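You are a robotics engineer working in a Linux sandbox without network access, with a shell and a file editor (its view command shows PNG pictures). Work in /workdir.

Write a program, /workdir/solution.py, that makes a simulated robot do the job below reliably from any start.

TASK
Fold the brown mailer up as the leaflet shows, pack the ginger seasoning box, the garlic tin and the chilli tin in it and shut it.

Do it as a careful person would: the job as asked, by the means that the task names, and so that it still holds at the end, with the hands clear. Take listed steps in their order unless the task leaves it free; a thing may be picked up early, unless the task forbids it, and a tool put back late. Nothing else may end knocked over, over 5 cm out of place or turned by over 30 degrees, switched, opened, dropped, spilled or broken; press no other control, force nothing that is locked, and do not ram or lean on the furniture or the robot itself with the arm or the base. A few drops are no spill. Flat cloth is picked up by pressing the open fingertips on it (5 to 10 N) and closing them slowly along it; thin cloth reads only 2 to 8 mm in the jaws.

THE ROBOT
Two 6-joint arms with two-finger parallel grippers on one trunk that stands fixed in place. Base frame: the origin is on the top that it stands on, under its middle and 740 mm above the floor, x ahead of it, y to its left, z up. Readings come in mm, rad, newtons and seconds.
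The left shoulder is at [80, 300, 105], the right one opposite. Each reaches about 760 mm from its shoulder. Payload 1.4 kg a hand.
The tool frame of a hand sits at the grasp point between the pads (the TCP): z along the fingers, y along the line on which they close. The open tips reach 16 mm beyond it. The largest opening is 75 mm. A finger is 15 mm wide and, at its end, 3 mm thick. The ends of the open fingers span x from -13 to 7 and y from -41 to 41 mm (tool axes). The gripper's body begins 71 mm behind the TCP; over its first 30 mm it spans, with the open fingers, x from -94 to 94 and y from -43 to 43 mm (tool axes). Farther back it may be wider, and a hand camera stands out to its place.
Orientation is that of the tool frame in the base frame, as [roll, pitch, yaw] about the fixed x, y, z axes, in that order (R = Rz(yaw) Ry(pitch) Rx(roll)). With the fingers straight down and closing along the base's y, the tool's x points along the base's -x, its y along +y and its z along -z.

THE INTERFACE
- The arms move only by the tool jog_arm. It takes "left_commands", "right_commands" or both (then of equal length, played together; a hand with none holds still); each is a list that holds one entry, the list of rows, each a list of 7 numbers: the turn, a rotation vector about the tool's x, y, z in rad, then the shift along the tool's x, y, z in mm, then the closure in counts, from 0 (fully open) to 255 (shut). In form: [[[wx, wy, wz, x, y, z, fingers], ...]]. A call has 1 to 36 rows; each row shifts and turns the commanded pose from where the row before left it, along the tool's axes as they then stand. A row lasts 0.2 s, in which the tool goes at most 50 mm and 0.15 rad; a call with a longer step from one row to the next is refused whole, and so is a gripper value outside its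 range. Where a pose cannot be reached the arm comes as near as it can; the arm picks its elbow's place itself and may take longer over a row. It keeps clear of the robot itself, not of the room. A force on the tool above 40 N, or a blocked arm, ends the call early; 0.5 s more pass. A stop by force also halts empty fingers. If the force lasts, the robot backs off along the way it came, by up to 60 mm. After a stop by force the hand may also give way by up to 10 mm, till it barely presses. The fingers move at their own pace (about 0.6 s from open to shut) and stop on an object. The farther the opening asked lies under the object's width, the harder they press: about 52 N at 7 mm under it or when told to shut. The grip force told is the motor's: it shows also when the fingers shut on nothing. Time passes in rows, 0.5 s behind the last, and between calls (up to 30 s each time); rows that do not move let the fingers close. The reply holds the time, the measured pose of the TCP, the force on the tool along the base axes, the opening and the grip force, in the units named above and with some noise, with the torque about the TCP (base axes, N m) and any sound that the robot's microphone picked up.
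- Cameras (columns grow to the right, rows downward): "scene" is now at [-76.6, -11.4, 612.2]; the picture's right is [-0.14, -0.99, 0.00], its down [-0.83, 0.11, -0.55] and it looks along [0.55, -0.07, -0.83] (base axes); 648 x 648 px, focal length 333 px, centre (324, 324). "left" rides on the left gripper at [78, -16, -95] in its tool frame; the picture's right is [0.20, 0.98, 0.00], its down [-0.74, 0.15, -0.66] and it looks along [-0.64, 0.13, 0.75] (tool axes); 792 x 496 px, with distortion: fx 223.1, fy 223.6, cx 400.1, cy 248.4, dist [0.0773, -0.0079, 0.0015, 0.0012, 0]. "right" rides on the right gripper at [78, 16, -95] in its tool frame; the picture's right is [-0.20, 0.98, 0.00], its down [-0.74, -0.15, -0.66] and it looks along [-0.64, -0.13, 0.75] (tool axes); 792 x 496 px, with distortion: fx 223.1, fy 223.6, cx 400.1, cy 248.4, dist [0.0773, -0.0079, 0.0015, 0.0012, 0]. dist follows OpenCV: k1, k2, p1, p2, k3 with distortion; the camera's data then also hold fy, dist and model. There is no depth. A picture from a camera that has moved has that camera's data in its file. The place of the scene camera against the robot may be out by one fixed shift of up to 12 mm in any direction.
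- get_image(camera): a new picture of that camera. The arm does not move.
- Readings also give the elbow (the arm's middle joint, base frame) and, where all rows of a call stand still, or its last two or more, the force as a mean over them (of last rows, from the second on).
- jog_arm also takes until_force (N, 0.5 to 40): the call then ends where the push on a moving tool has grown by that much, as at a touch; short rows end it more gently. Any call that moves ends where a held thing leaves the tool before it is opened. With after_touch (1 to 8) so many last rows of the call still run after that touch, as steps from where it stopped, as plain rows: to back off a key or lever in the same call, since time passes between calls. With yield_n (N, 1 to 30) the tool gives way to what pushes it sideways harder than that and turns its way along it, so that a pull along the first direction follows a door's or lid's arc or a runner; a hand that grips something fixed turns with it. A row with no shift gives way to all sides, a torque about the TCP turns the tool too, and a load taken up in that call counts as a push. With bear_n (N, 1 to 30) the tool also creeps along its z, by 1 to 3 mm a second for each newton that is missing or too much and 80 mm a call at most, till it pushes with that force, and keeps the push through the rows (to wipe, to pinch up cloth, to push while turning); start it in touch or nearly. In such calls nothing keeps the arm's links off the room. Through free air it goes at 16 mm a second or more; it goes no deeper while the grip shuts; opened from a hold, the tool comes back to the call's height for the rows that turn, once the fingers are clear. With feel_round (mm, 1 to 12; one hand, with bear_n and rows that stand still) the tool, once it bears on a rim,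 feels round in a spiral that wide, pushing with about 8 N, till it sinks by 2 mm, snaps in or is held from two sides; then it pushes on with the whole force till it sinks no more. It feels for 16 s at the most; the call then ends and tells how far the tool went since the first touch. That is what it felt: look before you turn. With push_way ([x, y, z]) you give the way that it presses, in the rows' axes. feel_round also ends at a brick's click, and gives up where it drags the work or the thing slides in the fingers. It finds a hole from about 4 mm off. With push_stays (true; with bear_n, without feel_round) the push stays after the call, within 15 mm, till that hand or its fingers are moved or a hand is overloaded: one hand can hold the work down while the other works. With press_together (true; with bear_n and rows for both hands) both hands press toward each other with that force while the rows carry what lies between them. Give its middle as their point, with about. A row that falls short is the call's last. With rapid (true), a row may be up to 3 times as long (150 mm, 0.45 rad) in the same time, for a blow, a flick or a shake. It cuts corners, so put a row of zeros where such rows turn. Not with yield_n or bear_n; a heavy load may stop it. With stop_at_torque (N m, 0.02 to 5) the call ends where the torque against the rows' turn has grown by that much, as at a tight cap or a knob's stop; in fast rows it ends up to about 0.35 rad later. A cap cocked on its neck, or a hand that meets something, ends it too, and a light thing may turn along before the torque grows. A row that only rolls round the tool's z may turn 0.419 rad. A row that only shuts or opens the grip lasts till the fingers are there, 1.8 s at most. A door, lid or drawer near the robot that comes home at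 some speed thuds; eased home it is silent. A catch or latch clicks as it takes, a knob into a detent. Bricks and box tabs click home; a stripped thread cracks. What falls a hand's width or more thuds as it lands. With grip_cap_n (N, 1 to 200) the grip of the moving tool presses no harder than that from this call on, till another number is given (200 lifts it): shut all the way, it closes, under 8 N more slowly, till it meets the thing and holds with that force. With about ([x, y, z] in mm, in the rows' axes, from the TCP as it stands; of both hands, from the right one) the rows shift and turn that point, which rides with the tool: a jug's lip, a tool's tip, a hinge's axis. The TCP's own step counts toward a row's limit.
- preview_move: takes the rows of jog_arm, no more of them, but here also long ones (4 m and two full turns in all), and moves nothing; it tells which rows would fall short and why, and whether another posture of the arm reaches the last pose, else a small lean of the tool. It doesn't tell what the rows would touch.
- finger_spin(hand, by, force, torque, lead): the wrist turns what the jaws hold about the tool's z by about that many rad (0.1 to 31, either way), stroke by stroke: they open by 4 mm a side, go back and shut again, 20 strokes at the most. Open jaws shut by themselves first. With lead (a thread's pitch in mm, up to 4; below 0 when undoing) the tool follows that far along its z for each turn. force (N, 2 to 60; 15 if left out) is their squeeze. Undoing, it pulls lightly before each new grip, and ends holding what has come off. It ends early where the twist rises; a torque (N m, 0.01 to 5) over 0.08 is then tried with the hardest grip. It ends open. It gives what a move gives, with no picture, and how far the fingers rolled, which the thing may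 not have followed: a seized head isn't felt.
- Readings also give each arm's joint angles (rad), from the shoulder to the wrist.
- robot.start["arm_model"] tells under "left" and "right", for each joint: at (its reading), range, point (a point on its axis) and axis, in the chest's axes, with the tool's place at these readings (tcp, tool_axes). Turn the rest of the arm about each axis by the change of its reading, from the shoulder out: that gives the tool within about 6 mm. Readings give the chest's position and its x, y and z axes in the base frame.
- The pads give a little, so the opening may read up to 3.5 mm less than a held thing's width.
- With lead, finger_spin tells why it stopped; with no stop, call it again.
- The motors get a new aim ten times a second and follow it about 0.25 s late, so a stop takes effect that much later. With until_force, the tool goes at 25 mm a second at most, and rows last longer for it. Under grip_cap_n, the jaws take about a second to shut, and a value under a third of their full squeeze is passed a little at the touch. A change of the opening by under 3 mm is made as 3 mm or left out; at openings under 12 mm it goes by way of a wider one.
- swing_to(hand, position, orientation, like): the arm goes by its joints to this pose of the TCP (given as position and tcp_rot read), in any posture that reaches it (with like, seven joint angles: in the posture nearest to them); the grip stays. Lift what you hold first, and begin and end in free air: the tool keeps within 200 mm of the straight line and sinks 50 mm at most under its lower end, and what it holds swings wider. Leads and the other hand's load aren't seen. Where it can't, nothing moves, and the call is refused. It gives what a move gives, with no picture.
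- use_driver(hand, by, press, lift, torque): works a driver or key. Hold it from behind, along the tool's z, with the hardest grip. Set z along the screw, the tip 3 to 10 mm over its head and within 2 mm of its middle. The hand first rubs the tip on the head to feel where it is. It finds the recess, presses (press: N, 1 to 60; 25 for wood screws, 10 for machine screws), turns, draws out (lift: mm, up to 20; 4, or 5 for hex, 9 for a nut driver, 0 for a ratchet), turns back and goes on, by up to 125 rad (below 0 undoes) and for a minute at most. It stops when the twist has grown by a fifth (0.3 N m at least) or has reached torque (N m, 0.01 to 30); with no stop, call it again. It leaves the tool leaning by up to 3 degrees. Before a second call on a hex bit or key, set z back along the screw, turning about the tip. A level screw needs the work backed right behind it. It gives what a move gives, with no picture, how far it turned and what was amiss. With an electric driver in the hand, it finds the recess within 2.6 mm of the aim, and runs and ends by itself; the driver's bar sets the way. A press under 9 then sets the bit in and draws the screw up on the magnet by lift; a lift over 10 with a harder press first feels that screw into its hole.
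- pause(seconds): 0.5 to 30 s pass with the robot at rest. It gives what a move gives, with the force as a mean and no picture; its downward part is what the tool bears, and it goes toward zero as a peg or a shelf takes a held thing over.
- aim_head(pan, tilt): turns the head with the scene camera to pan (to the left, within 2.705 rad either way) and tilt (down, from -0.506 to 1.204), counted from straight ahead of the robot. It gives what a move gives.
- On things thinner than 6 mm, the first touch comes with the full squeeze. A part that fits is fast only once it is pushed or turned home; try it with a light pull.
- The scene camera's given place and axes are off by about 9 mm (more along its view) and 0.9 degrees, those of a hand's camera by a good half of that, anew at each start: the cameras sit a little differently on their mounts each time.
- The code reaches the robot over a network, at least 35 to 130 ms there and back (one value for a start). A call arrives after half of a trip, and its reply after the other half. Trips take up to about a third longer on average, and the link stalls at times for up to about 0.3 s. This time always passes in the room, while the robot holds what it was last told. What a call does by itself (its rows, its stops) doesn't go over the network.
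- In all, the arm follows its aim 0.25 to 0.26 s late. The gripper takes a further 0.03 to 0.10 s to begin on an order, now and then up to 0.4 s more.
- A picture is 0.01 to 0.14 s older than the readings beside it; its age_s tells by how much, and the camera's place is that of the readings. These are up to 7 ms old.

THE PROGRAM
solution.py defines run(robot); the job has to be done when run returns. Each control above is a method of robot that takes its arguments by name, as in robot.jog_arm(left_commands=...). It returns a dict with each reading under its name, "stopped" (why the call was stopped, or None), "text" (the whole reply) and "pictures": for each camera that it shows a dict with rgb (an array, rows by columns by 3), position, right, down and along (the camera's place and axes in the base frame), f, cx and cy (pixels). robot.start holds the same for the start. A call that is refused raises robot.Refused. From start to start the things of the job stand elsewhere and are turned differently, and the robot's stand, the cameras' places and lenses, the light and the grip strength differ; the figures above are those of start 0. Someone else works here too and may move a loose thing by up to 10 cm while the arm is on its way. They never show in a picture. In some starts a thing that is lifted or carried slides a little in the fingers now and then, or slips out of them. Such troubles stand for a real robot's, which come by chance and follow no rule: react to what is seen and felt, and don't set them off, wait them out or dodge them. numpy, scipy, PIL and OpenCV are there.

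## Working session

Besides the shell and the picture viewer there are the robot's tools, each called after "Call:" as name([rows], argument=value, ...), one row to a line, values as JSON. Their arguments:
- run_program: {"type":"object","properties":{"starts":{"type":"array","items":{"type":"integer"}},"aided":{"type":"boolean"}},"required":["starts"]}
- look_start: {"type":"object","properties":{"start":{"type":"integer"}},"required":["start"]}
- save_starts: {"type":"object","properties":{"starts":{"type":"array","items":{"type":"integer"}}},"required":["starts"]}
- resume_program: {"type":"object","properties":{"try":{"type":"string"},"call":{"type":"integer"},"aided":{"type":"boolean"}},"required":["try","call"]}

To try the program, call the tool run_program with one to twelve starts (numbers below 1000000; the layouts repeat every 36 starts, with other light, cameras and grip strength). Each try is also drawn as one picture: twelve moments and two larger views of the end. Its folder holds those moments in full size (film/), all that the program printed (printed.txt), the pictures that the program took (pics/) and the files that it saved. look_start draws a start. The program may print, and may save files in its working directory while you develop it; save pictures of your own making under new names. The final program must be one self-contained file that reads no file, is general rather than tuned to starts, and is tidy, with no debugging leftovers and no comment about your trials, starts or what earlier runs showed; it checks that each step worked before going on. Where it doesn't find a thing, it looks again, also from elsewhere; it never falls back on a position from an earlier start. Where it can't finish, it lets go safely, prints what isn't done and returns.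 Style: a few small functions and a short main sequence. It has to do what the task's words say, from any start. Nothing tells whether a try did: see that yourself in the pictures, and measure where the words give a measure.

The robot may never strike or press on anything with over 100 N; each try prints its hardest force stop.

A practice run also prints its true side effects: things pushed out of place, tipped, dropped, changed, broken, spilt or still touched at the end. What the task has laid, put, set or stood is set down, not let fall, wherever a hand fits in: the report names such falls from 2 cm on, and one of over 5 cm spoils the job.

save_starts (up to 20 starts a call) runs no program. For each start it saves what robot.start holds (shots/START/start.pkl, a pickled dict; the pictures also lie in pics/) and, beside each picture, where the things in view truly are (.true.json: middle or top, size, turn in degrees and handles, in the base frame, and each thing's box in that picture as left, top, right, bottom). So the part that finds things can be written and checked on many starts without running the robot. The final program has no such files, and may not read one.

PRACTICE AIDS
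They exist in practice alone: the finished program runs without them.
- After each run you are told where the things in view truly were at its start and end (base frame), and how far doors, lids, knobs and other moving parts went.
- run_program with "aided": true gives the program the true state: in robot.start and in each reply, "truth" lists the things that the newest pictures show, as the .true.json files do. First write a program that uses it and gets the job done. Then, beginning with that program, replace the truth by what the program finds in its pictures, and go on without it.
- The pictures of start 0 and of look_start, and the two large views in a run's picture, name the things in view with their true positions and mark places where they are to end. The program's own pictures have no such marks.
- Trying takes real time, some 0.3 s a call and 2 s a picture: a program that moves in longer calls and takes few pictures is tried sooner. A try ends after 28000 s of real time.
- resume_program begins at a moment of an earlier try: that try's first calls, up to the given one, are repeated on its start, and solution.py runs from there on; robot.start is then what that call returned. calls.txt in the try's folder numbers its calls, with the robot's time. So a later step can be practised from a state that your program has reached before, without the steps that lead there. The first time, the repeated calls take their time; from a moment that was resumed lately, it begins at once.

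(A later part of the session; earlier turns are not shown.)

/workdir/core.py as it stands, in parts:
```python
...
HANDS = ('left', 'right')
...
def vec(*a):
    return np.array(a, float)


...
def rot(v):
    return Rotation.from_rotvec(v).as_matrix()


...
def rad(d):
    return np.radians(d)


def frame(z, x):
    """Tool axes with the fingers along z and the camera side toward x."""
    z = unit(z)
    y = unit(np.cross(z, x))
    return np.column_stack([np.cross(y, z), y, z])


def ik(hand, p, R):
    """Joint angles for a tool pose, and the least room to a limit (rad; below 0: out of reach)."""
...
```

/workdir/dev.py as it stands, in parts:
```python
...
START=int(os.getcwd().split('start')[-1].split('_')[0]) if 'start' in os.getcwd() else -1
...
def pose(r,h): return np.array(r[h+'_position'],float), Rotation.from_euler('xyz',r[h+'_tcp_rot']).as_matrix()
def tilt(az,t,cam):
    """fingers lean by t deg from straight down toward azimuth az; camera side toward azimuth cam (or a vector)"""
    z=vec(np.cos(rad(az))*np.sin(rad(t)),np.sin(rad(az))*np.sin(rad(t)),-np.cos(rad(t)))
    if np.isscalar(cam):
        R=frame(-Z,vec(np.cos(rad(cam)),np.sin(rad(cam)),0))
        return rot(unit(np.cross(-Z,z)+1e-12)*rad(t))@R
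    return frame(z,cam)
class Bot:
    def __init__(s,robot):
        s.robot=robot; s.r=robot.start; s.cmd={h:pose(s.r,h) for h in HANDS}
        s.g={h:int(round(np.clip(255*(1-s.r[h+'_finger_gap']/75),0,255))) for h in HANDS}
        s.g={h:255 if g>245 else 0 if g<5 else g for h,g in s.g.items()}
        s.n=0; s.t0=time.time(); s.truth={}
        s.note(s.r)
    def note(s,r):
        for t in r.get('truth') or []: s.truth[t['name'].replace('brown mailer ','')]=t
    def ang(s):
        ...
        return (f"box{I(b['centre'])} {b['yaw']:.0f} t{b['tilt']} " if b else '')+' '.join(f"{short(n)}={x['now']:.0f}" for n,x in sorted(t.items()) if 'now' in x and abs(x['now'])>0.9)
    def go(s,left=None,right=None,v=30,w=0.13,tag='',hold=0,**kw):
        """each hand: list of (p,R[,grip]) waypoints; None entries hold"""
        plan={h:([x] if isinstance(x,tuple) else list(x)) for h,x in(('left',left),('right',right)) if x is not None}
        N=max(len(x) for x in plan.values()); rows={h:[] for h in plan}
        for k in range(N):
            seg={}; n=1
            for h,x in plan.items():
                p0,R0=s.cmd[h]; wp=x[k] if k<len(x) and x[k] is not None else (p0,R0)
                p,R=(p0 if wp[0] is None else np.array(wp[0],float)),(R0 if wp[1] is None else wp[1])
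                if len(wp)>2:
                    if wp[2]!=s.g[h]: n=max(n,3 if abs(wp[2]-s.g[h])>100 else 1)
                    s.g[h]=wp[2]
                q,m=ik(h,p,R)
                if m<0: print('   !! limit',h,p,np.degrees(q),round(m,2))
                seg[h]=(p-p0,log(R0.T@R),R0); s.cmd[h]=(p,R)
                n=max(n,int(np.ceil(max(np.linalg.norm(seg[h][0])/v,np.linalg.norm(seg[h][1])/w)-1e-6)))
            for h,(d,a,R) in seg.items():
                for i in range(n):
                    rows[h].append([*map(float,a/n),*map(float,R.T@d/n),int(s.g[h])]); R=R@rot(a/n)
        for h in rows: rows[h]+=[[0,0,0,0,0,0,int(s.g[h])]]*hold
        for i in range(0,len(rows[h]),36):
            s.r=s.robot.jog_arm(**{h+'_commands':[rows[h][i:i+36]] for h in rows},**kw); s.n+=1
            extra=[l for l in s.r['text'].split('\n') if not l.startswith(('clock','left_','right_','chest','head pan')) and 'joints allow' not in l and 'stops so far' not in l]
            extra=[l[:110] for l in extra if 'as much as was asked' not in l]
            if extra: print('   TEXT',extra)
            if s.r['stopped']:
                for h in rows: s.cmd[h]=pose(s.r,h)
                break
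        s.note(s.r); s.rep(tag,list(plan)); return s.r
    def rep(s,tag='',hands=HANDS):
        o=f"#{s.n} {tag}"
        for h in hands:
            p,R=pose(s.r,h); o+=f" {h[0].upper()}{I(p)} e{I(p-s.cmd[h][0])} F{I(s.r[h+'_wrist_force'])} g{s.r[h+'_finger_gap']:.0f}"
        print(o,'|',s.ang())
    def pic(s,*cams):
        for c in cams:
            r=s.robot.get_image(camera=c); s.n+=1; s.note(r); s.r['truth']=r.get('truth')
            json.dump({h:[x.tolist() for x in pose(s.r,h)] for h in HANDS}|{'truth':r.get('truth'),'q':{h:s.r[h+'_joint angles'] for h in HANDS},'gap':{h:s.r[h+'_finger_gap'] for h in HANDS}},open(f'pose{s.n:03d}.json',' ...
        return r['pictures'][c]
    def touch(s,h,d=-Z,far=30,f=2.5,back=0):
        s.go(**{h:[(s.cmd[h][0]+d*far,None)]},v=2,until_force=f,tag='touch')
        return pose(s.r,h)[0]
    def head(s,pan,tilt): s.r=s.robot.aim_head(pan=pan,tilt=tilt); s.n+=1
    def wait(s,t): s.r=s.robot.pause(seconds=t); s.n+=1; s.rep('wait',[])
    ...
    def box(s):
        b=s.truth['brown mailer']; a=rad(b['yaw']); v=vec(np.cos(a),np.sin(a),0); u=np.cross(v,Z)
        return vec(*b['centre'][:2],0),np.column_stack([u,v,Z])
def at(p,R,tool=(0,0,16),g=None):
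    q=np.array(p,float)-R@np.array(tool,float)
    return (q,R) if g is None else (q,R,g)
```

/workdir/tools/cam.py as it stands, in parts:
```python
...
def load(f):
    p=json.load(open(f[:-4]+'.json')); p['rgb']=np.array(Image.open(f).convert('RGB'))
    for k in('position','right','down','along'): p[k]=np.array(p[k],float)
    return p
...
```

Call:
run_program(starts=[23,131,59,95], aided=true)

```text
start 23: the program ran to its end; ended at 111 s after 68 calls; force stops 3, the hardest at 54 N; side effects: none; picture: runs/010_start23/film.png
truly, at the start (base frame, mm): brown mailer middle [229.0, 201.0, 2.0], turned 77.0 degrees; ginger seasoning box middle [222.0, 558.0, 17.0], turned 84.0 degrees; brown mailer inside top [225.0, 202.0, 3.0], turned 77.0 degrees; garlic tin middle [133.0, 567.0, 17.0], turned 84.0 degrees; chilli tin middle [43.0, 577.0, 17.0], turned 84.0 degrees; brown mailer right front ear middle [340.0, 298.0, 2.0], turned to -0.0 degrees (shut 90.0, open 0.0); brown mailer front wall middle [314.0, 181.0, 2.0], turned to -0.0 degrees (shut 90.0, open 0.0); brown mailer right outer wall middle [258.0, 327.0, 2.0], turned to -0.0 degrees (shut 90.0, open 0.0); brown mailer right wall top middle [266.0, 361.0, 2.0], turned to 0.0 degrees (shut 90.0, open 0.0); brown mailer right inner wall middle [273.0, 395.0, 2.0], turned to 0.0 degrees (shut 90.0, open 0.0); brown mailer right back ear middle [171.0, 337.0, 2.0], turned to 0.0 degrees (shut 90.0, open 0.0); brown mailer left front ear middle [286.0, 64.0, 2.0], turned to -0.0 degrees (shut 90.0, open 0.0); brown mailer back wall middle [143.0, 220.0, 2.0], turned to -0.0 degrees (shut 90.0, open 0.0); brown mailer left outer wall middle [200.0, 74.0, 2.0], turned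 to -0.0 degrees (shut 90.0, open 0.0); brown mailer right lid wing middle [83.0, 347.0, 2.0], turned to 0.0 degrees (shut 90.0, open 0.0); brown mailer left wall top middle [192.0, 40.0, 2.0], turned to 0.0 degrees (shut 90.0, open 0.0)
truly, at the end (base frame, mm): brown mailer middle [226.0, 229.0, 2.0], turned 83.0 degrees; ginger seasoning box middle [222.0, 558.0, 17.0], turned 84.0 degrees; brown mailer inside top [222.0, 229.0, 3.0], turned 83.0 degrees; garlic tin middle [133.0, 567.0, 17.0], turned 84.0 degrees; chilli tin middle [43.0, 577.0, 17.0], turned 84.0 degrees; brown mailer left inner wall middle [202.0, 31.0, 2.0], turned to 0.0 degrees (shut 90.0, open 0.0); brown mailer left wall top middle [206.0, 65.0, 2.0], turned to 0.0 degrees (shut 90.0, open 0.0); brown mailer left front ear middle [298.0, 100.0, 2.0], turned to -0.0 degrees (shut 90.0, open 0.0); brown mailer left outer wall middle [211.0, 100.0, 2.0], turned to 0.0 degrees (shut 90.0, open 0.0); brown mailer right front ear middle [326.0, 338.0, 2.0], turned to 0.0 degrees (shut 90.0, open 0.0); brown mailer front wall middle [313.0, 219.0, 2.0], turned to -0.0 degrees (shut 90.0, open 0.0); brown mailer left back ear middle [126.0, 120.0, 2.0], turned to 0.0 degrees (shut 90.0, open 0.0); brown mailer right outer wall middle [241.0, 358.0, 2.0], turned to -0.0 degrees (shut 90.0, open 0.0); brown mailer right wall top middle [245.0, 393.0, 2.0], turned to 0.0 degrees (shut 90.0, open 0.0); brown mailer right inner wall middle [249.0, 427.0, 2.0], turned to 0.0 degrees (shut 90.0, open 0.0); brown mailer left lid wing middle [39.0, 140.0, 2.0], turned to 0.0 degrees (shut 90.0, open 0.0)
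truly, parts that move: brown mailer right front ear turns from 90 (shut) to 0 (open) degrees: -0 at the start, -0 to -0 on the way, 0 at the end; brown mailer front wall turns from 90 (shut) to 0 (open) degrees: -0 at the start, -0 to -0 on the way, -0 at the end; brown mailer right outer wall turns from 90 (shut) to 0 (open) degrees: -0 at the start, -0 to -0 on the way, -0 at the end; brown mailer right wall top turns from 90 (shut) to 0 (open) degrees: 0 at the start, 0 to 0 on the way, 0 at the end; brown mailer right inner wall turns from 90 (shut) to 0 (open) degrees: 0 at the start, 0 to 0 on the way, 0 at the end; brown mailer right back ear turns from 90 (shut) to 0 (open) degrees: 0 at the start, 0 to 0 on the way, 0 at the end; brown mailer left front ear turns from 90 (shut) to 0 (open) degrees: -0 at the start, -0.1 to 0.4 on the way, -0 at the end; brown mailer back wall turns from 90 (shut) to 0 (open) degrees: -0 at the start, -0 to -0 on the way, -0 at the end
g255 roll0: t0:2.2/0N t15:6.3/1N t30:12.3/5N
g255 roll90: t0:5.3/2N t15:10.5/4N t30:16.0/6N t45:21.1/1N t60:24.8/-1N
   TEXT ['right hand out of reach, approached as far as the arm can: row 5 (row 5: joint 6 at its end (1 is at the shoul']
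   TEXT ['right hand out of reach, approached as far as the arm can: row 1 (row 1: joint 6 at its end (1 is at the shoul']
   TEXT ['stopped in row 2 (right hand): the force on the tool passed its limit at 48 N (the readings are from after the']
   TEXT ['right hand out of reach, approached as far as the arm can: row 1 (row 1: joint 6 at its end (1 is at the shoul']
   TEXT ['stopped in row 2 (right hand): the force on the tool passed its limit at 54 N (the readings are from after the']
   TEXT ['right hand out of reach, approached as far as the arm can: row 1 (row 1: joint 6 at its end (1 is at the shoul']
   TEXT ['stopped in row 3 (right hand): the force on the tool passed its limit at 42 N (the readings are from after the']
   TEXT ['right hand out of reach, approached as far as the arm can: row 2 (row 2: joint 6 at its end (1 is at the shoul']
g255 roll-90: t0:24.3/3N t15:24.8/-0N t30:22.0/3N t45:19.9/5N t60:15.4/14N
   TEXT ['right hand out of reach, approached as far as the arm can: row 1 (row 1: joint 6 at its end (1 is at the shoul']
   TEXT ['right hand out of reach, approached as far as the arm can: row 2 (row 2: joint 6 at its end (1 is at the shoul']
g255 roll45: t0:11.2/12N t15:7.0/0N t30:13.4/3N t45:18.9/6N

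start 131: the program ran to its end; ended at 122 s after 68 calls; force stops 0; side effects: none; picture: runs/010_start131/film.png
truly, at the start (base frame, mm): brown mailer middle [229.0, 201.0, 2.0], turned 77.0 degrees; ginger seasoning box middle [222.0, 558.0, 17.0], turned 84.0 degrees; brown mailer inside top [225.0, 202.0, 3.0], turned 77.0 degrees; garlic tin middle [133.0, 567.0, 17.0], turned 84.0 degrees; chilli tin middle [43.0, 577.0, 17.0], turned 84.0 degrees; brown mailer right front ear middle [340.0, 298.0, 2.0], turned to -0.0 degrees (shut 90.0, open 0.0); brown mailer front wall middle [314.0, 181.0, 2.0], turned to -0.0 degrees (shut 90.0, open 0.0); brown mailer right outer wall middle [258.0, 327.0, 2.0], turned to -0.0 degrees (shut 90.0, open 0.0); brown mailer right wall top middle [266.0, 361.0, 2.0], turned to 0.0 degrees (shut 90.0, open 0.0); brown mailer right inner wall middle [273.0, 395.0, 2.0], turned to 0.0 degrees (shut 90.0, open 0.0); brown mailer right back ear middle [171.0, 337.0, 2.0], turned to 0.0 degrees (shut 90.0, open 0.0); brown mailer left front ear middle [286.0, 64.0, 2.0], turned to -0.0 degrees (shut 90.0, open 0.0); brown mailer back wall middle [143.0, 220.0, 2.0], turned to -0.0 degrees (shut 90.0, open 0.0); brown mailer left outer wall middle [200.0, 74.0, 2.0], turned to -0.0 degrees (shut 90.0, open 0.0); brown mailer right lid wing middle [83.0, 347.0, 2.0], turned to 0.0 degrees (shut 90.0, open 0.0); brown mailer left wall top middle [192.0, 40.0, 2.0], turned to 0.0 degrees (shut 90.0, open 0.0)
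truly, at the end (base frame, mm): brown mailer middle [230.0, 205.0, 2.0], turned 78.0 degrees; ginger seasoning box middle [222.0, 558.0, 17.0], turned 84.0 degrees; brown mailer inside top [226.0, 206.0, 3.0], turned 78.0 degrees; garlic tin middle [133.0, 567.0, 17.0], turned 84.0 degrees; chilli tin middle [43.0, 577.0, 17.0], turned 84.0 degrees; brown mailer right front ear middle [339.0, 305.0, 2.0], turned to 0.0 degrees (shut 90.0, open 0.0); brown mailer front wall middle [316.0, 188.0, 2.0], turned to 0.0 degrees (shut 90.0, open 0.0); brown mailer right outer wall middle [256.0, 333.0, 2.0], turned to 0.0 degrees (shut 90.0, open 0.0); brown mailer right wall top middle [263.0, 367.0, 2.0], turned to -0.0 degrees (shut 90.0, open 0.0); brown mailer right inner wall middle [270.0, 400.0, 2.0], turned to -0.0 degrees (shut 90.0, open 0.0); brown mailer left inner wall middle [189.0, 10.0, 2.0], turned to 0.0 degrees (shut 90.0, open 0.0); brown mailer left wall top middle [196.0, 44.0, 2.0], turned to -0.0 degrees (shut 90.0, open 0.0); brown mailer right back ear middle [169.0, 340.0, 2.0], turned to 0.0 degrees (shut 90.0, open 0.0); brown mailer left outer wall middle [203.0, 78.0, 2.0], turned to 0.0 degrees (shut 90.0, open 0.0); brown mailer left back ear middle [121.0, 105.0, 2.0], turned to 0.0 degrees (shut 90.0, open 0.0); brown mailer left front ear middle [290.0, 70.0, 2.0], turned to 0.0 degrees (shut 90.0, open 0.0)
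truly, parts that move: brown mailer right front ear turns from 90 (shut) to 0 (open) degrees: -0 at the start, -0 to -0 on the way, 0 at the end; brown mailer front wall turns from 90 (shut) to 0 (open) degrees: -0 at the start, -0 to -0 on the way, 0 at the end; brown mailer right outer wall turns from 90 (shut) to 0 (open) degrees: -0 at the start, -0 to -0 on the way, 0 at the end; brown mailer right wall top turns from 90 (shut) to 0 (open) degrees: 0 at the start, 0 to 0 on the way, -0 at the end; brown mailer right inner wall turns from 90 (shut) to 0 (open) degrees: 0 at the start, 0 to 0 on the way, -0 at the end; brown mailer right back ear turns from 90 (shut) to 0 (open) degrees: 0 at the start, 0 to 0 on the way, 0 at the end; brown mailer left front ear turns from 90 (shut) to 0 (open) degrees: -0 at the start, -0 to -0 on the way, 0 at the end; brown mailer back wall turns from 90 (shut) to 0 (open) degrees: -0 at the start, -0 to -0 on the way, -0 at the end
g0 roll0: t0:4.6/0N t15:10.4/-0N t30:15.2/0N
g0 roll90: t0:8.9/5N t15:6.7/1N t30:13.0/2N t45:18.7/-0N t60:23.2/1N
   TEXT ['right hand out of reach, approached as far as the arm can: row 5 (row 5: joint 6 at its end (1 is at the shoul']
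   TEXT ['right hand out of reach, approached as far as the arm can: row 2 (row 2: joint 6 at its end (1 is at the shoul']
g0 roll-90: t0:54.9/4N t15:41.8/1N t30:20.6/2N t45:2.2/0N t60:-12.0/4N
   TEXT ['right hand out of reach, approached as far as the arm can: row 2 (row 2: joint 6 at its end (1 is at the shoul']
   TEXT ['right hand out of reach, approached as far as the arm can: row 2 (row 2: joint 6 at its end (1 is at the shoul']
   TEXT ['right hand out of reach, approached as far as the arm can: row 9 (row 9: joint 6 at its end (1 is at the shoul']
   TEXT ['right hand out of reach, approached as far as the arm can: row 1 (row 1: joint 6 at its end (1 is at the shoul']
   TEXT ['right hand out of reach, approached as far as the arm can: row 12 (row 12: joint 6 at its end (1 is at the sho']
   TEXT ['right hand out of reach, approached as far as the arm can: row 2 (row 2: joint 6 at its end (1 is at the shoul']
   TEXT ['right hand out of reach, approached as far as the arm can: row 11 (row 11: joint 6 at its end (1 is at the sho']
   TEXT ['right hand out of reach, approached as far as the arm can: row 2 (row 2: joint 6 at its end (1 is at the shoul']
g0 roll45: t0:13.0/5N t15:61.7/1N t30:103.5/1N t45:143.7/1N

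start 59: the program ran to its end; ended at 50 s after 26 calls; force stops 0; side effects: kit box is still touched; picture: runs/010_start59/film.png
truly, at the start (base frame, mm): brown mailer middle [229.0, 201.0, 2.0], turned 77.0 degrees; ginger seasoning box middle [222.0, 558.0, 17.0], turned 84.0 degrees; brown mailer inside top [225.0, 202.0, 3.0], turned 77.0 degrees; garlic tin middle [133.0, 567.0, 17.0], turned 84.0 degrees; chilli tin middle [43.0, 577.0, 17.0], turned 84.0 degrees; brown mailer right front ear middle [340.0, 298.0, 2.0], turned to -0.0 degrees (shut 90.0, open 0.0); brown mailer front wall middle [314.0, 181.0, 2.0], turned to -0.0 degrees (shut 90.0, open 0.0); brown mailer right outer wall middle [258.0, 327.0, 2.0], turned to -0.0 degrees (shut 90.0, open 0.0); brown mailer right wall top middle [266.0, 361.0, 2.0], turned to 0.0 degrees (shut 90.0, open 0.0); brown mailer right inner wall middle [273.0, 395.0, 2.0], turned to 0.0 degrees (shut 90.0, open 0.0); brown mailer right back ear middle [171.0, 337.0, 2.0], turned to 0.0 degrees (shut 90.0, open 0.0); brown mailer left front ear middle [286.0, 64.0, 2.0], turned to -0.0 degrees (shut 90.0, open 0.0); brown mailer back wall middle [143.0, 220.0, 2.0], turned to -0.0 degrees (shut 90.0, open 0.0); brown mailer left outer wall middle [200.0, 74.0, 2.0], turned to -0.0 degrees (shut 90.0, open 0.0); brown mailer right lid wing middle [83.0, 347.0, 2.0], turned to 0.0 degrees (shut 90.0, open 0.0); brown mailer left wall top middle [192.0, 40.0, 2.0], turned to 0.0 degrees (shut 90.0, open 0.0)
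truly, at the end (base frame, mm): brown mailer middle [229.0, 201.0, 2.0], turned 77.0 degrees; ginger seasoning box middle [222.0, 558.0, 17.0], turned 84.0 degrees; brown mailer inside top [225.0, 202.0, 3.0], turned 77.0 degrees; garlic tin middle [133.0, 567.0, 17.0], turned 84.0 degrees; chilli tin middle [43.0, 577.0, 17.0], turned 84.0 degrees; brown mailer left outer wall middle [200.0, 74.0, 2.0], turned to 0.0 degrees (shut 90.0, open 0.0); brown mailer left wall top middle [192.0, 40.0, 2.0], turned to -0.0 degrees (shut 90.0, open 0.0); brown mailer left front ear middle [287.0, 65.0, 2.0], turned to 0.0 degrees (shut 90.0, open 0.0); brown mailer left back ear middle [118.0, 103.0, 2.0], turned to 0.0 degrees (shut 90.0, open 0.0); brown mailer left inner wall middle [184.0, 7.0, 2.0], turned to -0.0 degrees (shut 90.0, open 0.0); brown mailer right front ear middle [340.0, 299.0, 2.0], turned to -0.0 degrees (shut 90.0, open 0.0); brown mailer front wall middle [314.0, 181.0, 2.0], turned to 0.0 degrees (shut 90.0, open 0.0); brown mailer back wall middle [143.0, 221.0, 2.0], turned to 0.0 degrees (shut 90.0, open 0.0); brown mailer right outer wall middle [258.0, 328.0, 2.0], turned to -0.0 degrees (shut 90.0, open 0.0); brown mailer right wall top middle [266.0, 362.0, 2.0], turned to -0.0 degrees (shut 90.0, open 0.0); brown mailer left lid wing middle [34.0, 132.0, 2.0], turned to 0.0 degrees (shut 90.0, open 0.0)
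truly, parts that move: brown mailer right front ear turns from 90 (shut) to 0 (open) degrees: -0 at the start, -0 to -0 on the way, -0 at the end; brown mailer front wall turns from 90 (shut) to 0 (open) degrees: -0 at the start, -0 to -0 on the way, 0 at the end; brown mailer right outer wall turns from 90 (shut) to 0 (open) degrees: -0 at the start, -0 to -0 on the way, -0 at the end; brown mailer right wall top turns from 90 (shut) to 0 (open) degrees: 0 at the start, 0 to 0 on the way, -0 at the end; brown mailer right inner wall turns from 90 (shut) to 0 (open) degrees: 0 at the start, 0 to 0 on the way, 0 at the end; brown mailer right back ear turns from 90 (shut) to 0 (open) degrees: 0 at the start, 0 to 0 on the way, -0 at the end; brown mailer left front ear turns from 90 (shut) to 0 (open) degrees: -0 at the start, -0 to -0 on the way, 0 at the end; brown mailer back wall turns from 90 (shut) to 0 (open) degrees: -0 at the start, -0 to -0 on the way, 0 at the end
#3  R(196,131,39) e(-7,-4,-1) F(0,0,1) g0 | box(229,201,2) 77 t0 
#4 touch R(199,134,36) e(0,0,0) F(0,-1,3) g0 | box(229,201,2) 77 t0 
#5  R(198,135,36) e(-1,0,3) F(-1,0,6) g0 | box(229,201,2) 77 t0 
   !! limit left [394.9 234.5  60.4] [ 11.6  59.4  42.7 107.8  90.7  -1.2] -0.35
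   !! limit left [394.9 234.5  -4.6] [11.6 61.5 53.5 94.9 90.7 -1.2] -0.12
   TEXT ['left hand out of reach, approached as far as the arm can: row 2 (row 2: joint 4 at its end (1 is at the should']
#6  L(397,276,104) e(2,41,108) F(-3,0,0) g0 | box(229,201,2) 77 t0 
#8  L(364,278,91) e(1,36,96) F(4,-1,0) g0 | box(229,201,2) 77 t0 
   !! limit left [359.8 242.6  10.4] [11.4 50.3 71.2 88.4 90.8 -1.3] -0.01
#9  L(358,278,102) e(-1,36,92) F(0,0,-2) g0 | box(229,201,2) 77 t0 
   !! limit left [353.9 244.   25.4] [11.4 47.7 72.4 89.9 90.8 -1.4] -0.03
#10  L(349,279,114) e(-5,35,88) F(2,0,0) g0 | box(229,201,2) 77 t0 
   !! limit left [346.1 245.8  40.4] [11.4 44.8 74.1 91.1 90.8 -1.4] -0.05
#11  L(335,280,126) e(-11,35,85) F(2,0,0) g0 | box(229,201,2) 77 t0 
   !! limit left [335.1 248.3  45.4] [11.3 41.8 78.2 90.  90.8 -1.4] -0.04
#13 push60 L(322,281,127) e(-13,33,81) F(2,-1,1) g0 | box(229,201,2) 77 t0 
   !! limit left [359.5 242.7  40.4] [11.4 48.2 68.  93.8 90.8 -1.3] -0.1
#14 rel L(347,279,131) e(-12,36,91) F(-2,0,0) g0 | box(229,201,2) 77 t0 
#15 push90 L(302,281,121) e(-14,29,75) F(2,0,1) g0 | box(229,201,2) 77 t0 
   !! limit left [344.2 246.2  40.4] [11.4 44.3 75.  90.7 90.8 -1.4] -0.05
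#16 rel L(331,281,127) e(-13,35,86) F(-2,0,0) g0 | box(229,201,2) 77 t0 
#17 push110 L(290,283,116) e(-14,27,71) F(2,0,1) g0 | box(229,201,2) 77 t0 
   !! limit left [344.2 246.2  40.4] [11.4 44.3 75.  90.7 90.8 -1.4] -0.05
#18 rel L(332,280,127) e(-12,33,86) F(-3,0,-1) g0 | box(229,201,2) 77 t0 
#19 push125 L(280,284,112) e(-12,26,67) F(2,0,1) g0 | box(229,201,2) 77 t0 
   !! limit left [344.2 246.2  40.4] [11.4 44.3 75.  90.7 90.8 -1.4] -0.05
#20 rel L(334,281,126) e(-10,34,86) F(-2,1,-1) g0 | box(229,201,2) 77 t0 
#21 push140 L(264,286,107) e(-10,23,61) F(1,-1,0) g0 | box(229,201,2) 77 t0 
   !! limit left [344.2 246.2  40.4] [11.4 44.3 75.  90.7 90.8 -1.4] -0.05
#22 rel L(332,280,127) e(-12,34,87) F(-3,0,-1) g0 | box(229,201,2) 77 t0 
#25 wait | box(229,201,2) 77 t0 
#26 wait | box(229,201,2) 77 t0

start 95: the program ran to its end; ended at 52 s after 21 calls; force stops 0; side effects: none; picture: runs/010_start95/film.png
truly, at the start (base frame, mm): brown mailer middle [229.0, 201.0, 2.0], turned 77.0 degrees; ginger seasoning box middle [222.0, 558.0, 17.0], turned 84.0 degrees; brown mailer inside top [225.0, 202.0, 3.0], turned 77.0 degrees; garlic tin middle [133.0, 567.0, 17.0], turned 84.0 degrees; chilli tin middle [43.0, 577.0, 17.0], turned 84.0 degrees; brown mailer right front ear middle [340.0, 298.0, 2.0], turned to -0.0 degrees (shut 90.0, open 0.0); brown mailer front wall middle [314.0, 181.0, 2.0], turned to -0.0 degrees (shut 90.0, open 0.0); brown mailer right outer wall middle [258.0, 327.0, 2.0], turned to -0.0 degrees (shut 90.0, open 0.0); brown mailer right wall top middle [266.0, 361.0, 2.0], turned to 0.0 degrees (shut 90.0, open 0.0); brown mailer right inner wall middle [273.0, 395.0, 2.0], turned to 0.0 degrees (shut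 90.0, open 0.0); brown mailer right back ear middle [171.0, 337.0, 2.0], turned to 0.0 degrees (shut 90.0, open 0.0); brown mailer left front ear middle [286.0, 64.0, 2.0], turned to -0.0 degrees (shut 90.0, open 0.0); brown mailer back wall middle [143.0, 220.0, 2.0], turned to -0.0 degrees (shut 90.0, open 0.0); brown mailer left outer wall middle [200.0, 74.0, 2.0], turned to -0.0 degrees (shut 90.0, open 0.0); brown mailer right lid wing middle [83.0, 347.0, 2.0], turned to 0.0 degrees (shut 90.0, open 0.0); brown mailer left wall top middle [192.0, 40.0, 2.0], turned to 0.0 degrees (shut 90.0, open 0.0)
truly, at the end (base frame, mm): brown mailer middle [229.0, 201.0, 2.0], turned 77.0 degrees; ginger seasoning box middle [222.0, 558.0, 17.0], turned 84.0 degrees; brown mailer inside top [225.0, 202.0, 3.0], turned 77.0 degrees; garlic tin middle [133.0, 567.0, 17.0], turned 84.0 degrees; chilli tin middle [43.0, 577.0, 17.0], turned 84.0 degrees; brown mailer right front ear middle [340.0, 298.0, 2.0], turned to -0.0 degrees (shut 90.0, open 0.0); brown mailer right outer wall middle [258.0, 327.0, 2.0], turned to -0.0 degrees (shut 90.0, open 0.0); brown mailer front wall middle [314.0, 181.0, 2.0], turned to -0.0 degrees (shut 90.0, open 0.0); brown mailer right wall top middle [266.0, 361.0, 2.0], turned to 0.0 degrees (shut 90.0, open 0.0); brown mailer right inner wall middle [273.0, 395.0, 2.0], turned to 0.0 degrees (shut 90.0, open 0.0); brown mailer right back ear middle [171.0, 337.0, 2.0], turned to 0.0 degrees (shut 90.0, open 0.0); brown mailer back wall middle [143.0, 220.0, 2.0], turned to -0.0 degrees (shut 90.0, open 0.0); brown mailer left front ear middle [286.0, 64.0, 2.0], turned to -0.0 degrees (shut 90.0, open 0.0); brown mailer left outer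 wall middle [200.0, 74.0, 2.0], turned to -0.0 degrees (shut 90.0, open 0.0); brown mailer right lid wing middle [83.0, 347.0, 2.0], turned to 0.0 degrees (shut 90.0, open 0.0); brown mailer left wall top middle [192.0, 40.0, 2.0], turned to 0.0 degrees (shut 90.0, open 0.0)
truly, parts that move: brown mailer right front ear turns from 90 (shut) to 0 (open) degrees: -0 at the start, -0 to -0 on the way, -0 at the end; brown mailer front wall turns from 90 (shut) to 0 (open) degrees: -0 at the start, -0 to -0 on the way, -0 at the end; brown mailer right outer wall turns from 90 (shut) to 0 (open) degrees: -0 at the start, -0 to -0 on the way, -0 at the end; brown mailer right wall top turns from 90 (shut) to 0 (open) degrees: 0 at the start, 0 to 0 on the way, 0 at the end; brown mailer right inner wall turns from 90 (shut) to 0 (open) degrees: 0 at the start, 0 to 0 on the way, 0 at the end; brown mailer right back ear turns from 90 (shut) to 0 (open) degrees: 0 at the start, 0 to 0 on the way, 0 at the end; brown mailer left front ear turns from 90 (shut) to 0 (open) degrees: -0 at the start, -0 to -0 on the way, -0 at the end; brown mailer back wall turns from 90 (shut) to 0 (open) degrees: -0 at the start, -0 to -0 on the way, -0 at the end
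   !! limit left [394.9 234.5  60.4] [ 11.6  59.4  42.7 107.8  90.7  -1.2] -0.35
   !! limit left [394.9 234.5  -4.6] [11.6 61.5 53.5 94.9 90.7 -1.2] -0.12
   TEXT ['left hand out of reach, approached as far as the arm can: row 2 (row 2: joint 4 at its end (1 is at the should']
#3  L(398,275,102) e(3,41,107) F(-4,0,-1) g0 | box(229,201,2) 77 t0 
#5  L(363,278,91) e(0,36,95) F(3,0,1) g0 | box(229,201,2) 77 t0 
   !! limit left [359.8 242.6  10.4] [11.4 50.3 71.2 88.4 90.8 -1.3] -0.01
#6  L(358,278,101) e(-2,36,91) F(3,1,0) g0 | box(229,201,2) 77 t0 
   !! limit left [353.9 244.   25.4] [11.4 47.7 72.4 89.9 90.8 -1.4] -0.03
#7  L(348,279,114) e(-6,35,89) F(2,-1,0) g0 | box(229,201,2) 77 t0 
   !! limit left [346.1 245.8  40.4] [11.4 44.8 74.1 91.1 90.8 -1.4] -0.05
#8  L(336,280,125) e(-10,34,85) F(2,0,1) g0 | box(229,201,2) 77 t0 
#10 push90 L(302,282,119) e(-13,29,74) F(3,0,0) g0 | box(229,201,2) 77 t0 
   !! limit left [344.2 246.2  40.4] [11.4 44.3 75.  90.7 90.8 -1.4] -0.05
#11 rel L(332,280,124) e(-12,33,84) F(-2,0,-2) g0 | box(229,201,2) 77 t0 
#12 push90 L(301,282,120) e(-14,30,74) F(2,0,1) g0 | box(229,201,2) 77 t0 
   !! limit left [344.2 246.2  40.4] [11.4 44.3 75.  90.7 90.8 -1.4] -0.05
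#13 rel L(331,280,125) e(-13,34,85) F(-3,0,-1) g0 | box(229,201,2) 77 t0 
#14 push120 L(282,285,113) e(-14,27,68) F(2,-1,0) g0 | box(229,201,2) 77 t0 
   !! limit left [344.2 246.2  40.4] [11.4 44.3 75.  90.7 90.8 -1.4] -0.05
#15 rel L(332,279,125) e(-12,33,85) F(-2,1,-1) g0 | box(229,201,2) 77 t0 
#16 push120 L(283,284,114) e(-13,26,69) F(2,0,1) g0 | box(229,201,2) 77 t0 
   !! limit left [344.2 246.2  40.4] [11.4 44.3 75.  90.7 90.8 -1.4] -0.05
#17 rel L(332,280,126) e(-12,33,86) F(-3,1,-1) g0 | box(229,201,2) 77 t0 
#20 wait | box(229,201,2) 77 t0 
#21 wait | box(229,201,2) 77 t0
```

```bash
cd /workdir
python3 - <<'E'
import re
s=open('dev.py').read()
s=s.replace("if s.r['stopped']:\n","if s.r['stopped'] or 'out of reach' in s.r['text']:\n")
open('dev.py','w').write(s)
E
cat > tools/dry.py <<'E'
"""ideal robot: catches joint limits and crashes before a real run"""
import sys,os,pickle,json,glob,importlib.util
sys.path.insert(0,'/workdir')
from core import *
S=int(sys.argv[1]); d=f'/tmp/dry_start{S}'; os.makedirs(d,exist_ok=True); os.chdir(d)
class Fake:
    class Refused(Exception): pass
    def __init__(s):
        s.start=pickle.load(open(f'/workdir/shots/{S%36}/start.pkl','rb')); T={}
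        for f in glob.glob(f'/workdir/shots/{S%36}/pics/*.true.json'):
            t=json.load(open(f))
            for x in (t if isinstance(t,list) else t['things']): T[x['name']]=x
        s.start['truth']=list(T.values()); s.t=0
        s.P={h:[np.array(s.start[h+'_position']),Rotation.from_euler('xyz',s.start[h+'_tcp_rot']).as_matrix(),75] for h in HANDS}
    def out(s,stopped=None):
        r=dict(s.start,text='',stopped=stopped,clock=s.t)
        for h,(p,R,g) in s.P.items():
            r[h+'_position']=list(p); r[h+'_tcp_rot']=list(Rotation.from_matrix(R).as_euler('xyz')); r[h+'_finger_gap']=g
            q=ik(h,p,R)[0]; r[h+'_joint angles']=[q[0],q[1],0,*q[2:]]
        return r
    def jog_arm(s,**k):
        s.t+=0.6
        for h in HANDS:
            rows=k.get(h+'_commands',[[]])[0]; worst=(9,)
            for row in rows:
                s.t+=0.2/len([x for x in k if 'commands' in x])
                p,R,g=s.P[h]; p=p+R@row[3:6]; R=R@rot(row[:3]); g=75*(1-row[6]/255); s.P[h]=[p,R,g]
                q,m=ik(h,p,R)
                if m<worst[0]: worst=(m,p.round(),np.degrees(q).round())
                if 'until_force' in k and min((p+R@vec(x,y*(g/2+3),16))[2] for x in(-7,7) for y in(-1,1))<3: return s.out('touch')
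            if worst[0]<0.03: print('!!!! LIMIT',h,worst)
        return s.out()
    def swing_to(s,hand,position,orientation,**k):
        s.P[hand][:2]=np.array(position),Rotation.from_euler('xyz',orientation).as_matrix(); s.t+=2
        q,m=ik(hand,*s.P[hand][:2])
        if m<0.03: print('!!!! LIMIT swing',hand,np.degrees(q).round())
        return s.out()
    def __getattr__(s,n): return lambda **k:s.out()
import solution
f=Fake(); solution.run(f); print('dry time',round(f.t))
E
cat > solution.py <<'E'
import sys; sys.path.insert(0,'/workdir')
from dev import *
def pinch(b,press,cap):
    h='left'; b.head(0.2,1.1); b.pic('scene')
    c,B=b.box(); P=lambda u,v,z:c+B@vec(u,v,z); A=b.truth['brown mailer']['yaw']-90
    R=tilt(0,0,A+90); s=np.sign(R[:,1]@B[:,0])
    R=rot(B[:,1]*rad(1))@R
    b.go(left=[(P(90,45,90),R,0),(P(90,45,36),R)],hold=2)
    e=pose(b.r,h)[0]-b.cmd[h][0]; b.go(left=[(b.cmd[h][0]-e*[1,1,0],R)],hold=2)
    b.pic('left')
    p=b.touch(h,f=5)
    b.go(left=[(p-Z*press/2,R)],tag='press',hold=3)
    b.go(left=[(None,None,60)],grip_cap_n=cap,hold=6,tag='shut')
    b.pic('left')
    g=b.r['left_finger_gap']; F=(0,-s*(g/2),16)
    piv=b.cmd[h][0]+R@F
    for a in (5,10,15,20,30,40,50):
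        b.go(left=[at(piv,rot(-B[:,1]*rad(a))@R,F)],w=0.04,tag=f'a{a}')
        if a in(20,50): b.pic('left')
    b.go(left=[(None,None,0)],hold=3,tag='open')
    b.go(left=[(b.cmd[h][0]+Z*10+B[:,0]*10,None),(b.cmd[h][0]+Z*80+B[:,0]*10,None)],hold=3,tag='up')
    b.pic('scene'); b.wait(10)
def run(robot):
    b=Bot(robot)
    pinch(b,*{21:(12,6),57:(22,12)}[START])
E
python3 tools/dry.py 21 | grep -E '!!|dry|Error'
```

```text
dry time 23
```

Call:
run_program(starts=[21,57], aided=true)

```text
start 21: the program ran to its end; ended at 40 s after 22 calls; force stops 0; side effects: none; picture: runs/011_start21/film.png
truly, at the start (base frame, mm): brown mailer middle [212.0, 38.0, 2.0], turned 127.0 degrees; ginger seasoning box middle [291.0, 302.0, 17.0], turned 28.0 degrees; brown mailer inside top [209.0, 35.0, 3.0], turned 127.0 degrees; garlic tin middle [249.0, 382.0, 17.0], turned 28.0 degrees; chilli tin middle [207.0, 462.0, 17.0], turned 28.0 degrees; white prep board middle [249.0, 382.0, 4.0], turned 28.0 degrees; brown mailer left inner wall middle [332.0, -122.0, 2.0], turned to 0.0 degrees (shut 90.0, open 0.0); brown mailer right front ear middle [209.0, 186.0, 2.0], turned to -0.0 degrees (shut 90.0, open 0.0); brown mailer left wall top middle [311.0, -94.0, 2.0], turned to 0.0 degrees (shut 90.0, open 0.0); brown mailer front wall middle [282.0, 90.0, 2.0], turned to 0.0 degrees (shut 90.0, open 0.0); brown mailer left outer wall middle [290.0, -66.0, 2.0], turned to -0.0 degrees (shut 90.0, open 0.0); brown mailer left back ear middle [215.0, -110.0, 2.0], turned to 0.0 degrees (shut 90.0, open 0.0); brown mailer left front ear middle [354.0, -6.0, 2.0], turned to -0.0 degrees (shut 90.0, open 0.0); brown mailer left lid wing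 middle [139.0, -156.0, 2.0], turned to 0.0 degrees (shut 90.0, open 0.0); brown mailer right outer wall middle [134.0, 141.0, 2.0], turned to -0.0 degrees (shut 90.0, open 0.0); brown mailer right wall top middle [113.0, 169.0, 2.0], turned to 0.0 degrees (shut 90.0, open 0.0)
truly, at the end (base frame, mm): brown mailer middle [222.0, 51.0, 2.0], turned 126.0 degrees; ginger seasoning box middle [291.0, 302.0, 17.0], turned 28.0 degrees; brown mailer inside top [219.0, 48.0, 3.0], turned 126.0 degrees; garlic tin middle [249.0, 382.0, 17.0], turned 28.0 degrees; chilli tin middle [207.0, 462.0, 17.0], turned 28.0 degrees; brown mailer front wall middle [293.0, 103.0, 4.0], turned to 3.8 degrees (shut 90.0, open 0.0); brown mailer right front ear middle [221.0, 199.0, 4.0], turned to 0.0 degrees (shut 90.0, open 0.0); brown mailer right outer wall middle [145.0, 155.0, 2.0], turned to 0.0 degrees (shut 90.0, open 0.0); brown mailer right wall top middle [124.0, 183.0, 2.0], turned to -0.0 degrees (shut 90.0, open 0.0); brown mailer back wall middle [151.0, -2.0, 2.0], turned to -0.0 degrees (shut 90.0, open 0.0); brown mailer left front ear middle [363.0, 6.0, 4.0], turned to 0.0 degrees (shut 90.0, open 0.0); brown mailer right back ear middle [81.0, 96.0, 2.0], turned to 0.0 degrees (shut 90.0, open 0.0); brown mailer right inner wall middle [104.0, 211.0, 2.0], turned to -0.0 degrees (shut 90.0, open 0.0); brown mailer left outer wall middle [300.0, -54.0, 2.0], turned to 0.0 degrees (shut 90.0, open 0.0); brown mailer left inner wall middle [341.0, -109.0, 2.0], turned to -0.0 degrees (shut 90.0, open 0.0); brown mailer left wall top middle [320.0, -82.0, 2.0], turned to -0.0 degrees (shut 90.0, open 0.0)
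truly, parts that move: brown mailer left inner wall turns from 90 (shut) to 0 (open) degrees: 0 at the start, 0 to 0 on the way, -0 at the end; brown mailer right front ear turns from 90 (shut) to 0 (open) degrees: -0 at the start, -0 to -0 on the way, 0 at the end; brown mailer left wall top turns from 90 (shut) to 0 (open) degrees: 0 at the start, 0 to 0 on the way, -0 at the end; brown mailer front wall turns from 90 (shut) to 0 (open) degrees: 0 at the start, 0 to 20.5 on the way, 3.8 at the end; brown mailer left outer wall turns from 90 (shut) to 0 (open) degrees: -0 at the start, -0 to 0.1 on the way, 0 at the end; brown mailer left back ear turns from 90 (shut) to 0 (open) degrees: 0 at the start, 0 to 0.1 on the way, 0.1 at the end; brown mailer left front ear turns from 90 (shut) to 0 (open) degrees: -0 at the start, -0 to -0 on the way, 0 at the end; brown mailer left lid wing turns from 90 (shut) to 0 (open) degrees: 0 at the start, 0 to 0 on the way, 0 at the end
#3  L(255,128,39) e(-2,0,3) F(1,0,1) g75 | box(212,38,2) 127 t0 
#4  L(256,129,38) e(-3,0,2) F(-1,1,0) g75 | box(212,38,2) 127 t0 
#6 touch L(257,128,19) e(0,0,0) F(-1,2,1) g75 | box(212,38,2) 127 t0 
#7 press L(257,127,18) e(-1,0,5) F(3,-1,17) g75 | box(212,38,2) 127 t0 
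#8 shut L(256,127,18) e(-2,-1,5) F(2,-1,16) g64 | box(214,39,2) 127 t0 
#10 a5 L(254,125,21) e(-2,-1,5) F(5,-1,18) g64 | box(214,39,2) 127 t0 FW=5
#11 a10 L(253,124,24) e(-2,-2,5) F(2,-1,21) g64 | box(214,39,2) 127 t0 FW=10
#12 a15 L(251,123,27) e(-2,-2,6) F(1,0,23) g64 | box(214,39,2) 127 t0 FW=15
#13 a20 L(249,123,29) e(-3,0,6) F(0,-4,22) g64 | box(214,39,2) 127 t0 FW=20
#15 a30 L(245,118,33) e(-2,-3,6) F(-5,-6,23) g56 | box(215,40,2) 127 t0 FW=4
#16 a40 L(245,119,37) e(2,2,7) F(-3,-3,14) g56 | box(220,47,2) 126 t0 FW=4
#17 a50 L(242,117,40) e(3,3,8) F(-2,-3,7) g56 | box(221,48,2) 126 t0 FW=4
#19 open L(245,119,46) e(6,5,14) F(-2,-3,13) g74 | box(221,49,2) 126 t0 FW=4
#20 up L(248,119,112) e(2,-1,0) F(0,-1,-1) g75 | box(222,51,2) 126 t0 FW=4
#22 wait | box(222,51,2) 126 t0 FW=4

start 57: the program ran to its end; ended at 41 s after 22 calls; force stops 0; side effects: none; picture: runs/011_start57/film.png
truly, at the start (base frame, mm): brown mailer middle [212.0, 38.0, 2.0], turned 127.0 degrees; ginger seasoning box middle [291.0, 302.0, 17.0], turned 28.0 degrees; brown mailer inside top [209.0, 35.0, 3.0], turned 127.0 degrees; garlic tin middle [249.0, 382.0, 17.0], turned 28.0 degrees; chilli tin middle [207.0, 462.0, 17.0], turned 28.0 degrees; white prep board middle [249.0, 382.0, 4.0], turned 28.0 degrees; brown mailer left inner wall middle [332.0, -122.0, 2.0], turned to 0.0 degrees (shut 90.0, open 0.0); brown mailer right front ear middle [209.0, 186.0, 2.0], turned to -0.0 degrees (shut 90.0, open 0.0); brown mailer left wall top middle [311.0, -94.0, 2.0], turned to 0.0 degrees (shut 90.0, open 0.0); brown mailer front wall middle [282.0, 90.0, 2.0], turned to 0.0 degrees (shut 90.0, open 0.0); brown mailer left outer wall middle [290.0,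 -66.0, 2.0], turned to -0.0 degrees (shut 90.0, open 0.0); brown mailer left back ear middle [215.0, -110.0, 2.0], turned to 0.0 degrees (shut 90.0, open 0.0); brown mailer left front ear middle [354.0, -6.0, 2.0], turned to -0.0 degrees (shut 90.0, open 0.0); brown mailer left lid wing middle [139.0, -156.0, 2.0], turned to 0.0 degrees (shut 90.0, open 0.0); brown mailer right outer wall middle [134.0, 141.0, 2.0], turned to -0.0 degrees (shut 90.0, open 0.0); brown mailer right wall top middle [113.0, 169.0, 2.0], turned to 0.0 degrees (shut 90.0, open 0.0)
truly, at the end (base frame, mm): brown mailer middle [219.0, 51.0, 2.0], turned 124.0 degrees; ginger seasoning box middle [291.0, 302.0, 17.0], turned 28.0 degrees; brown mailer inside top [216.0, 48.0, 3.0], turned 124.0 degrees; chilli tin middle [207.0, 462.0, 17.0], turned 28.0 degrees; brown mailer front wall middle [292.0, 99.0, 9.0], turned to 13.2 degrees (shut 90.0, open 0.0); brown mailer right front ear middle [224.0, 198.0, 8.0], turned to 0.0 degrees (shut 90.0, open 0.0); brown mailer right outer wall middle [147.0, 158.0, 2.0], turned to 0.4 degrees (shut 90.0, open 0.0); brown mailer right wall top middle [128.0, 187.0, 2.0], turned to -0.0 degrees (shut 90.0, open 0.0); brown mailer back wall middle [146.0, 1.0, 2.0], turned to -0.2 degrees (shut 90.0, open 0.0); brown mailer left front ear middle [358.0, -1.0, 8.0], turned to 0.0 degrees (shut 90.0, open 0.0); brown mailer right inner wall middle [108.0, 216.0, 2.0], turned to -0.0 degrees (shut 90.0, open 0.0); brown mailer right back ear middle [81.0, 102.0, 2.0], turned to 0.1 degrees (shut 90.0, open 0.0); brown mailer left outer wall middle [292.0, -57.0, 2.0], turned to 0.3 degrees (shut 90.0, open 0.0); brown mailer left inner wall middle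 [331.0, -115.0, 2.0], turned to -0.1 degrees (shut 90.0, open 0.0); brown mailer left wall top middle [311.0, -86.0, 2.0], turned to -0.1 degrees (shut 90.0, open 0.0); brown mailer left back ear middle [214.0, -97.0, 2.0], turned to 0.0 degrees (shut 90.0, open 0.0)
truly, parts that move: brown mailer left inner wall turns from 90 (shut) to 0 (open) degrees: 0 at the start, -0.1 to 0 on the way, -0.1 at the end; brown mailer right front ear turns from 90 (shut) to 0 (open) degrees: -0 at the start, -0 to -0 on the way, 0 at the end; brown mailer left wall top turns from 90 (shut) to 0 (open) degrees: 0 at the start, -0.1 to 0 on the way, -0.1 at the end; brown mailer front wall turns from 90 (shut) to 0 (open) degrees: 0 at the start, 0 to 32.1 on the way, 13.2 at the end; brown mailer left outer wall turns from 90 (shut) to 0 (open) degrees: -0 at the start, -0 to 0.4 on the way, 0.3 at the end; brown mailer left back ear turns from 90 (shut) to 0 (open) degrees: 0 at the start, 0 to 0 on the way, 0 at the end; brown mailer left front ear turns from 90 (shut) to 0 (open) degrees: -0 at the start, -0 to -0 on the way, 0 at the end; brown mailer left lid wing turns from 90 (shut) to 0 (open) degrees: 0 at the start, 0 to 0 on the way, 0 at the end
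#3  L(256,128,37) e(-1,0,1) F(0,0,1) g75 | box(212,38,2) 127 t0 
#4  L(257,128,37) e(-1,0,1) F(-1,1,-1) g75 | box(212,38,2) 127 t0 
#6 touch L(256,128,19) e(0,0,0) F(-2,0,2) g75 | box(212,38,2) 127 t0 
#7 press L(254,129,16) e(-2,0,8) F(4,-1,27) g75 | box(212,38,2) 127 t0 
#8 shut L(254,129,16) e(-3,0,8) F(2,-1,25) g66 | box(214,40,2) 127 t0 
#10 a5 L(252,128,19) e(-3,0,8) F(5,0,29) g65 | box(214,40,2) 127 t0 FW=5
#11 a10 L(251,127,22) e(-3,0,8) F(3,-1,29) g65 | box(214,40,2) 127 t0 FW=10
#12 a15 L(249,126,24) e(-3,0,8) F(2,-2,30) g65 | box(214,40,2) 127 t0 FW=16
#13 a20 L(247,125,26) e(-3,1,8) F(-1,-4,30) g64 | box(214,40,2) 127 t0 FW=22
#15 a30 L(244,122,31) e(-2,1,9) F(-3,-6,30) g63 | box(214,40,2) 127 t0 FW=32
#16 a40 L(248,122,37) e(6,4,11) F(-2,-4,15) g56 | box(218,49,2) 124 t0 FW=13
#17 a50 L(243,119,39) e(6,4,11) F(-2,-2,10) g56 | box(218,49,2) 124 t0 FW=13
#19 open L(247,120,46) e(9,6,18) F(-2,-5,14) g74 | box(218,49,2) 124 t0 FW=13
#20 up L(247,119,107) e(2,-1,-1) F(0,-1,0) g75 | box(219,51,2) 124 t0 FW=13
#22 wait | box(219,51,2) 124 t0 FW=13
```

```bash
cd /workdir
cat > solution.py <<'E'
import sys; sys.path.insert(0,'/workdir')
from dev import *
G=lambda gap:int(np.clip(255*(1-gap/75),0,255))
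def cycle(b,h,hu,hv,o,cam,name,L,t,cap,press=10,shut=None,w=0.13):
    c,B=b.box(); out=B@vec(*o,0); H=c+B@vec(hu,hv,0); ax=np.cross(out,Z)
    a=b.truth[name]['now']
    gap=min(75,max(L*np.cos(rad(a)),3)+14)
    R=frame(-Z,ax*np.sign(ax@vec(np.cos(rad(cam)),np.sin(rad(cam)),0))); s=np.sign(R[:,1]@out)
    R=rot(ax*rad(1))@R
    p=H+out*(gap/2-(4 if gap==75 else 6))
    b.go(**{h:[(p+Z*95,R,G(gap)),(p+Z*32,R)]},hold=1,quiet=True)
    b.go(**{h:[(p+Z*(19-press),R)]},v=8,hold=1,quiet=True)
    b.go(**{h:[(None,None,G(gap-25) if shut is None else shut)]},grip_cap_n=cap,hold=6,tag='shut')
    g=b.r[h+'_finger_gap']; F=(0,-s*(g/2),16); piv=b.cmd[h][0]+R@F
    if t: b.go(**{h:[at(piv,rot(ax*rad(x))@R,F) for x in np.linspace(0,t,int(np.ceil(rad(t)/w))+1)[1:]]},w=0.15,tag=f't{t}')
    R=b.cmd[h][1]
    b.go(**{h:[(b.cmd[h][0]+Z*(press+3),None,G(max(g+25,50)))]},hold=2,quiet=True)
    b.go(**{h:[(b.cmd[h][0]+Z*8,rot(-ax*rad(t))@R),(p+Z*95,None)]},hold=2,tag='up')
def run(robot):
    b=Bot(robot); b.head(0.0,1.1); b.pic('scene')
    if START==21:
        k=('left',56.5,45,(1,0),137,'front wall',63)
        cycle(b,*k,50,12); cycle(b,*k,40,8); cycle(b,*k,0,15,shut=255)
        for t in(15,30,45): cycle(b,*k,t,15,shut=255)
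    if START==57:
        k=('right',0,-167.4,(0,-1),217,'left inner wall',62)
        cycle(b,*k,50,12); cycle(b,*k,40,8); cycle(b,*k,0,15,shut=255)
        for t in(20,45): cycle(b,*k,t,15,shut=255)
    b.pic('scene'); b.wait(20)
E
python3 - <<'E'
s=open('dev.py').read()
s=s.replace("tag='',hold=0,**kw","tag='',hold=0,quiet=False,**kw").replace("s.note(s.r); s.rep(tag,list(plan)); return s.r","s.note(s.r)\n        if not quiet or s.r['stopped']: s.rep(tag,list(plan))\n        return s.r")
open('dev.py','w').write(s)
E
for s in 21 57; do python3 tools/dry.py $s 2>&1| grep -E '!!|dry|Error'; done
```

```text
dry time 65
dry time 54
```

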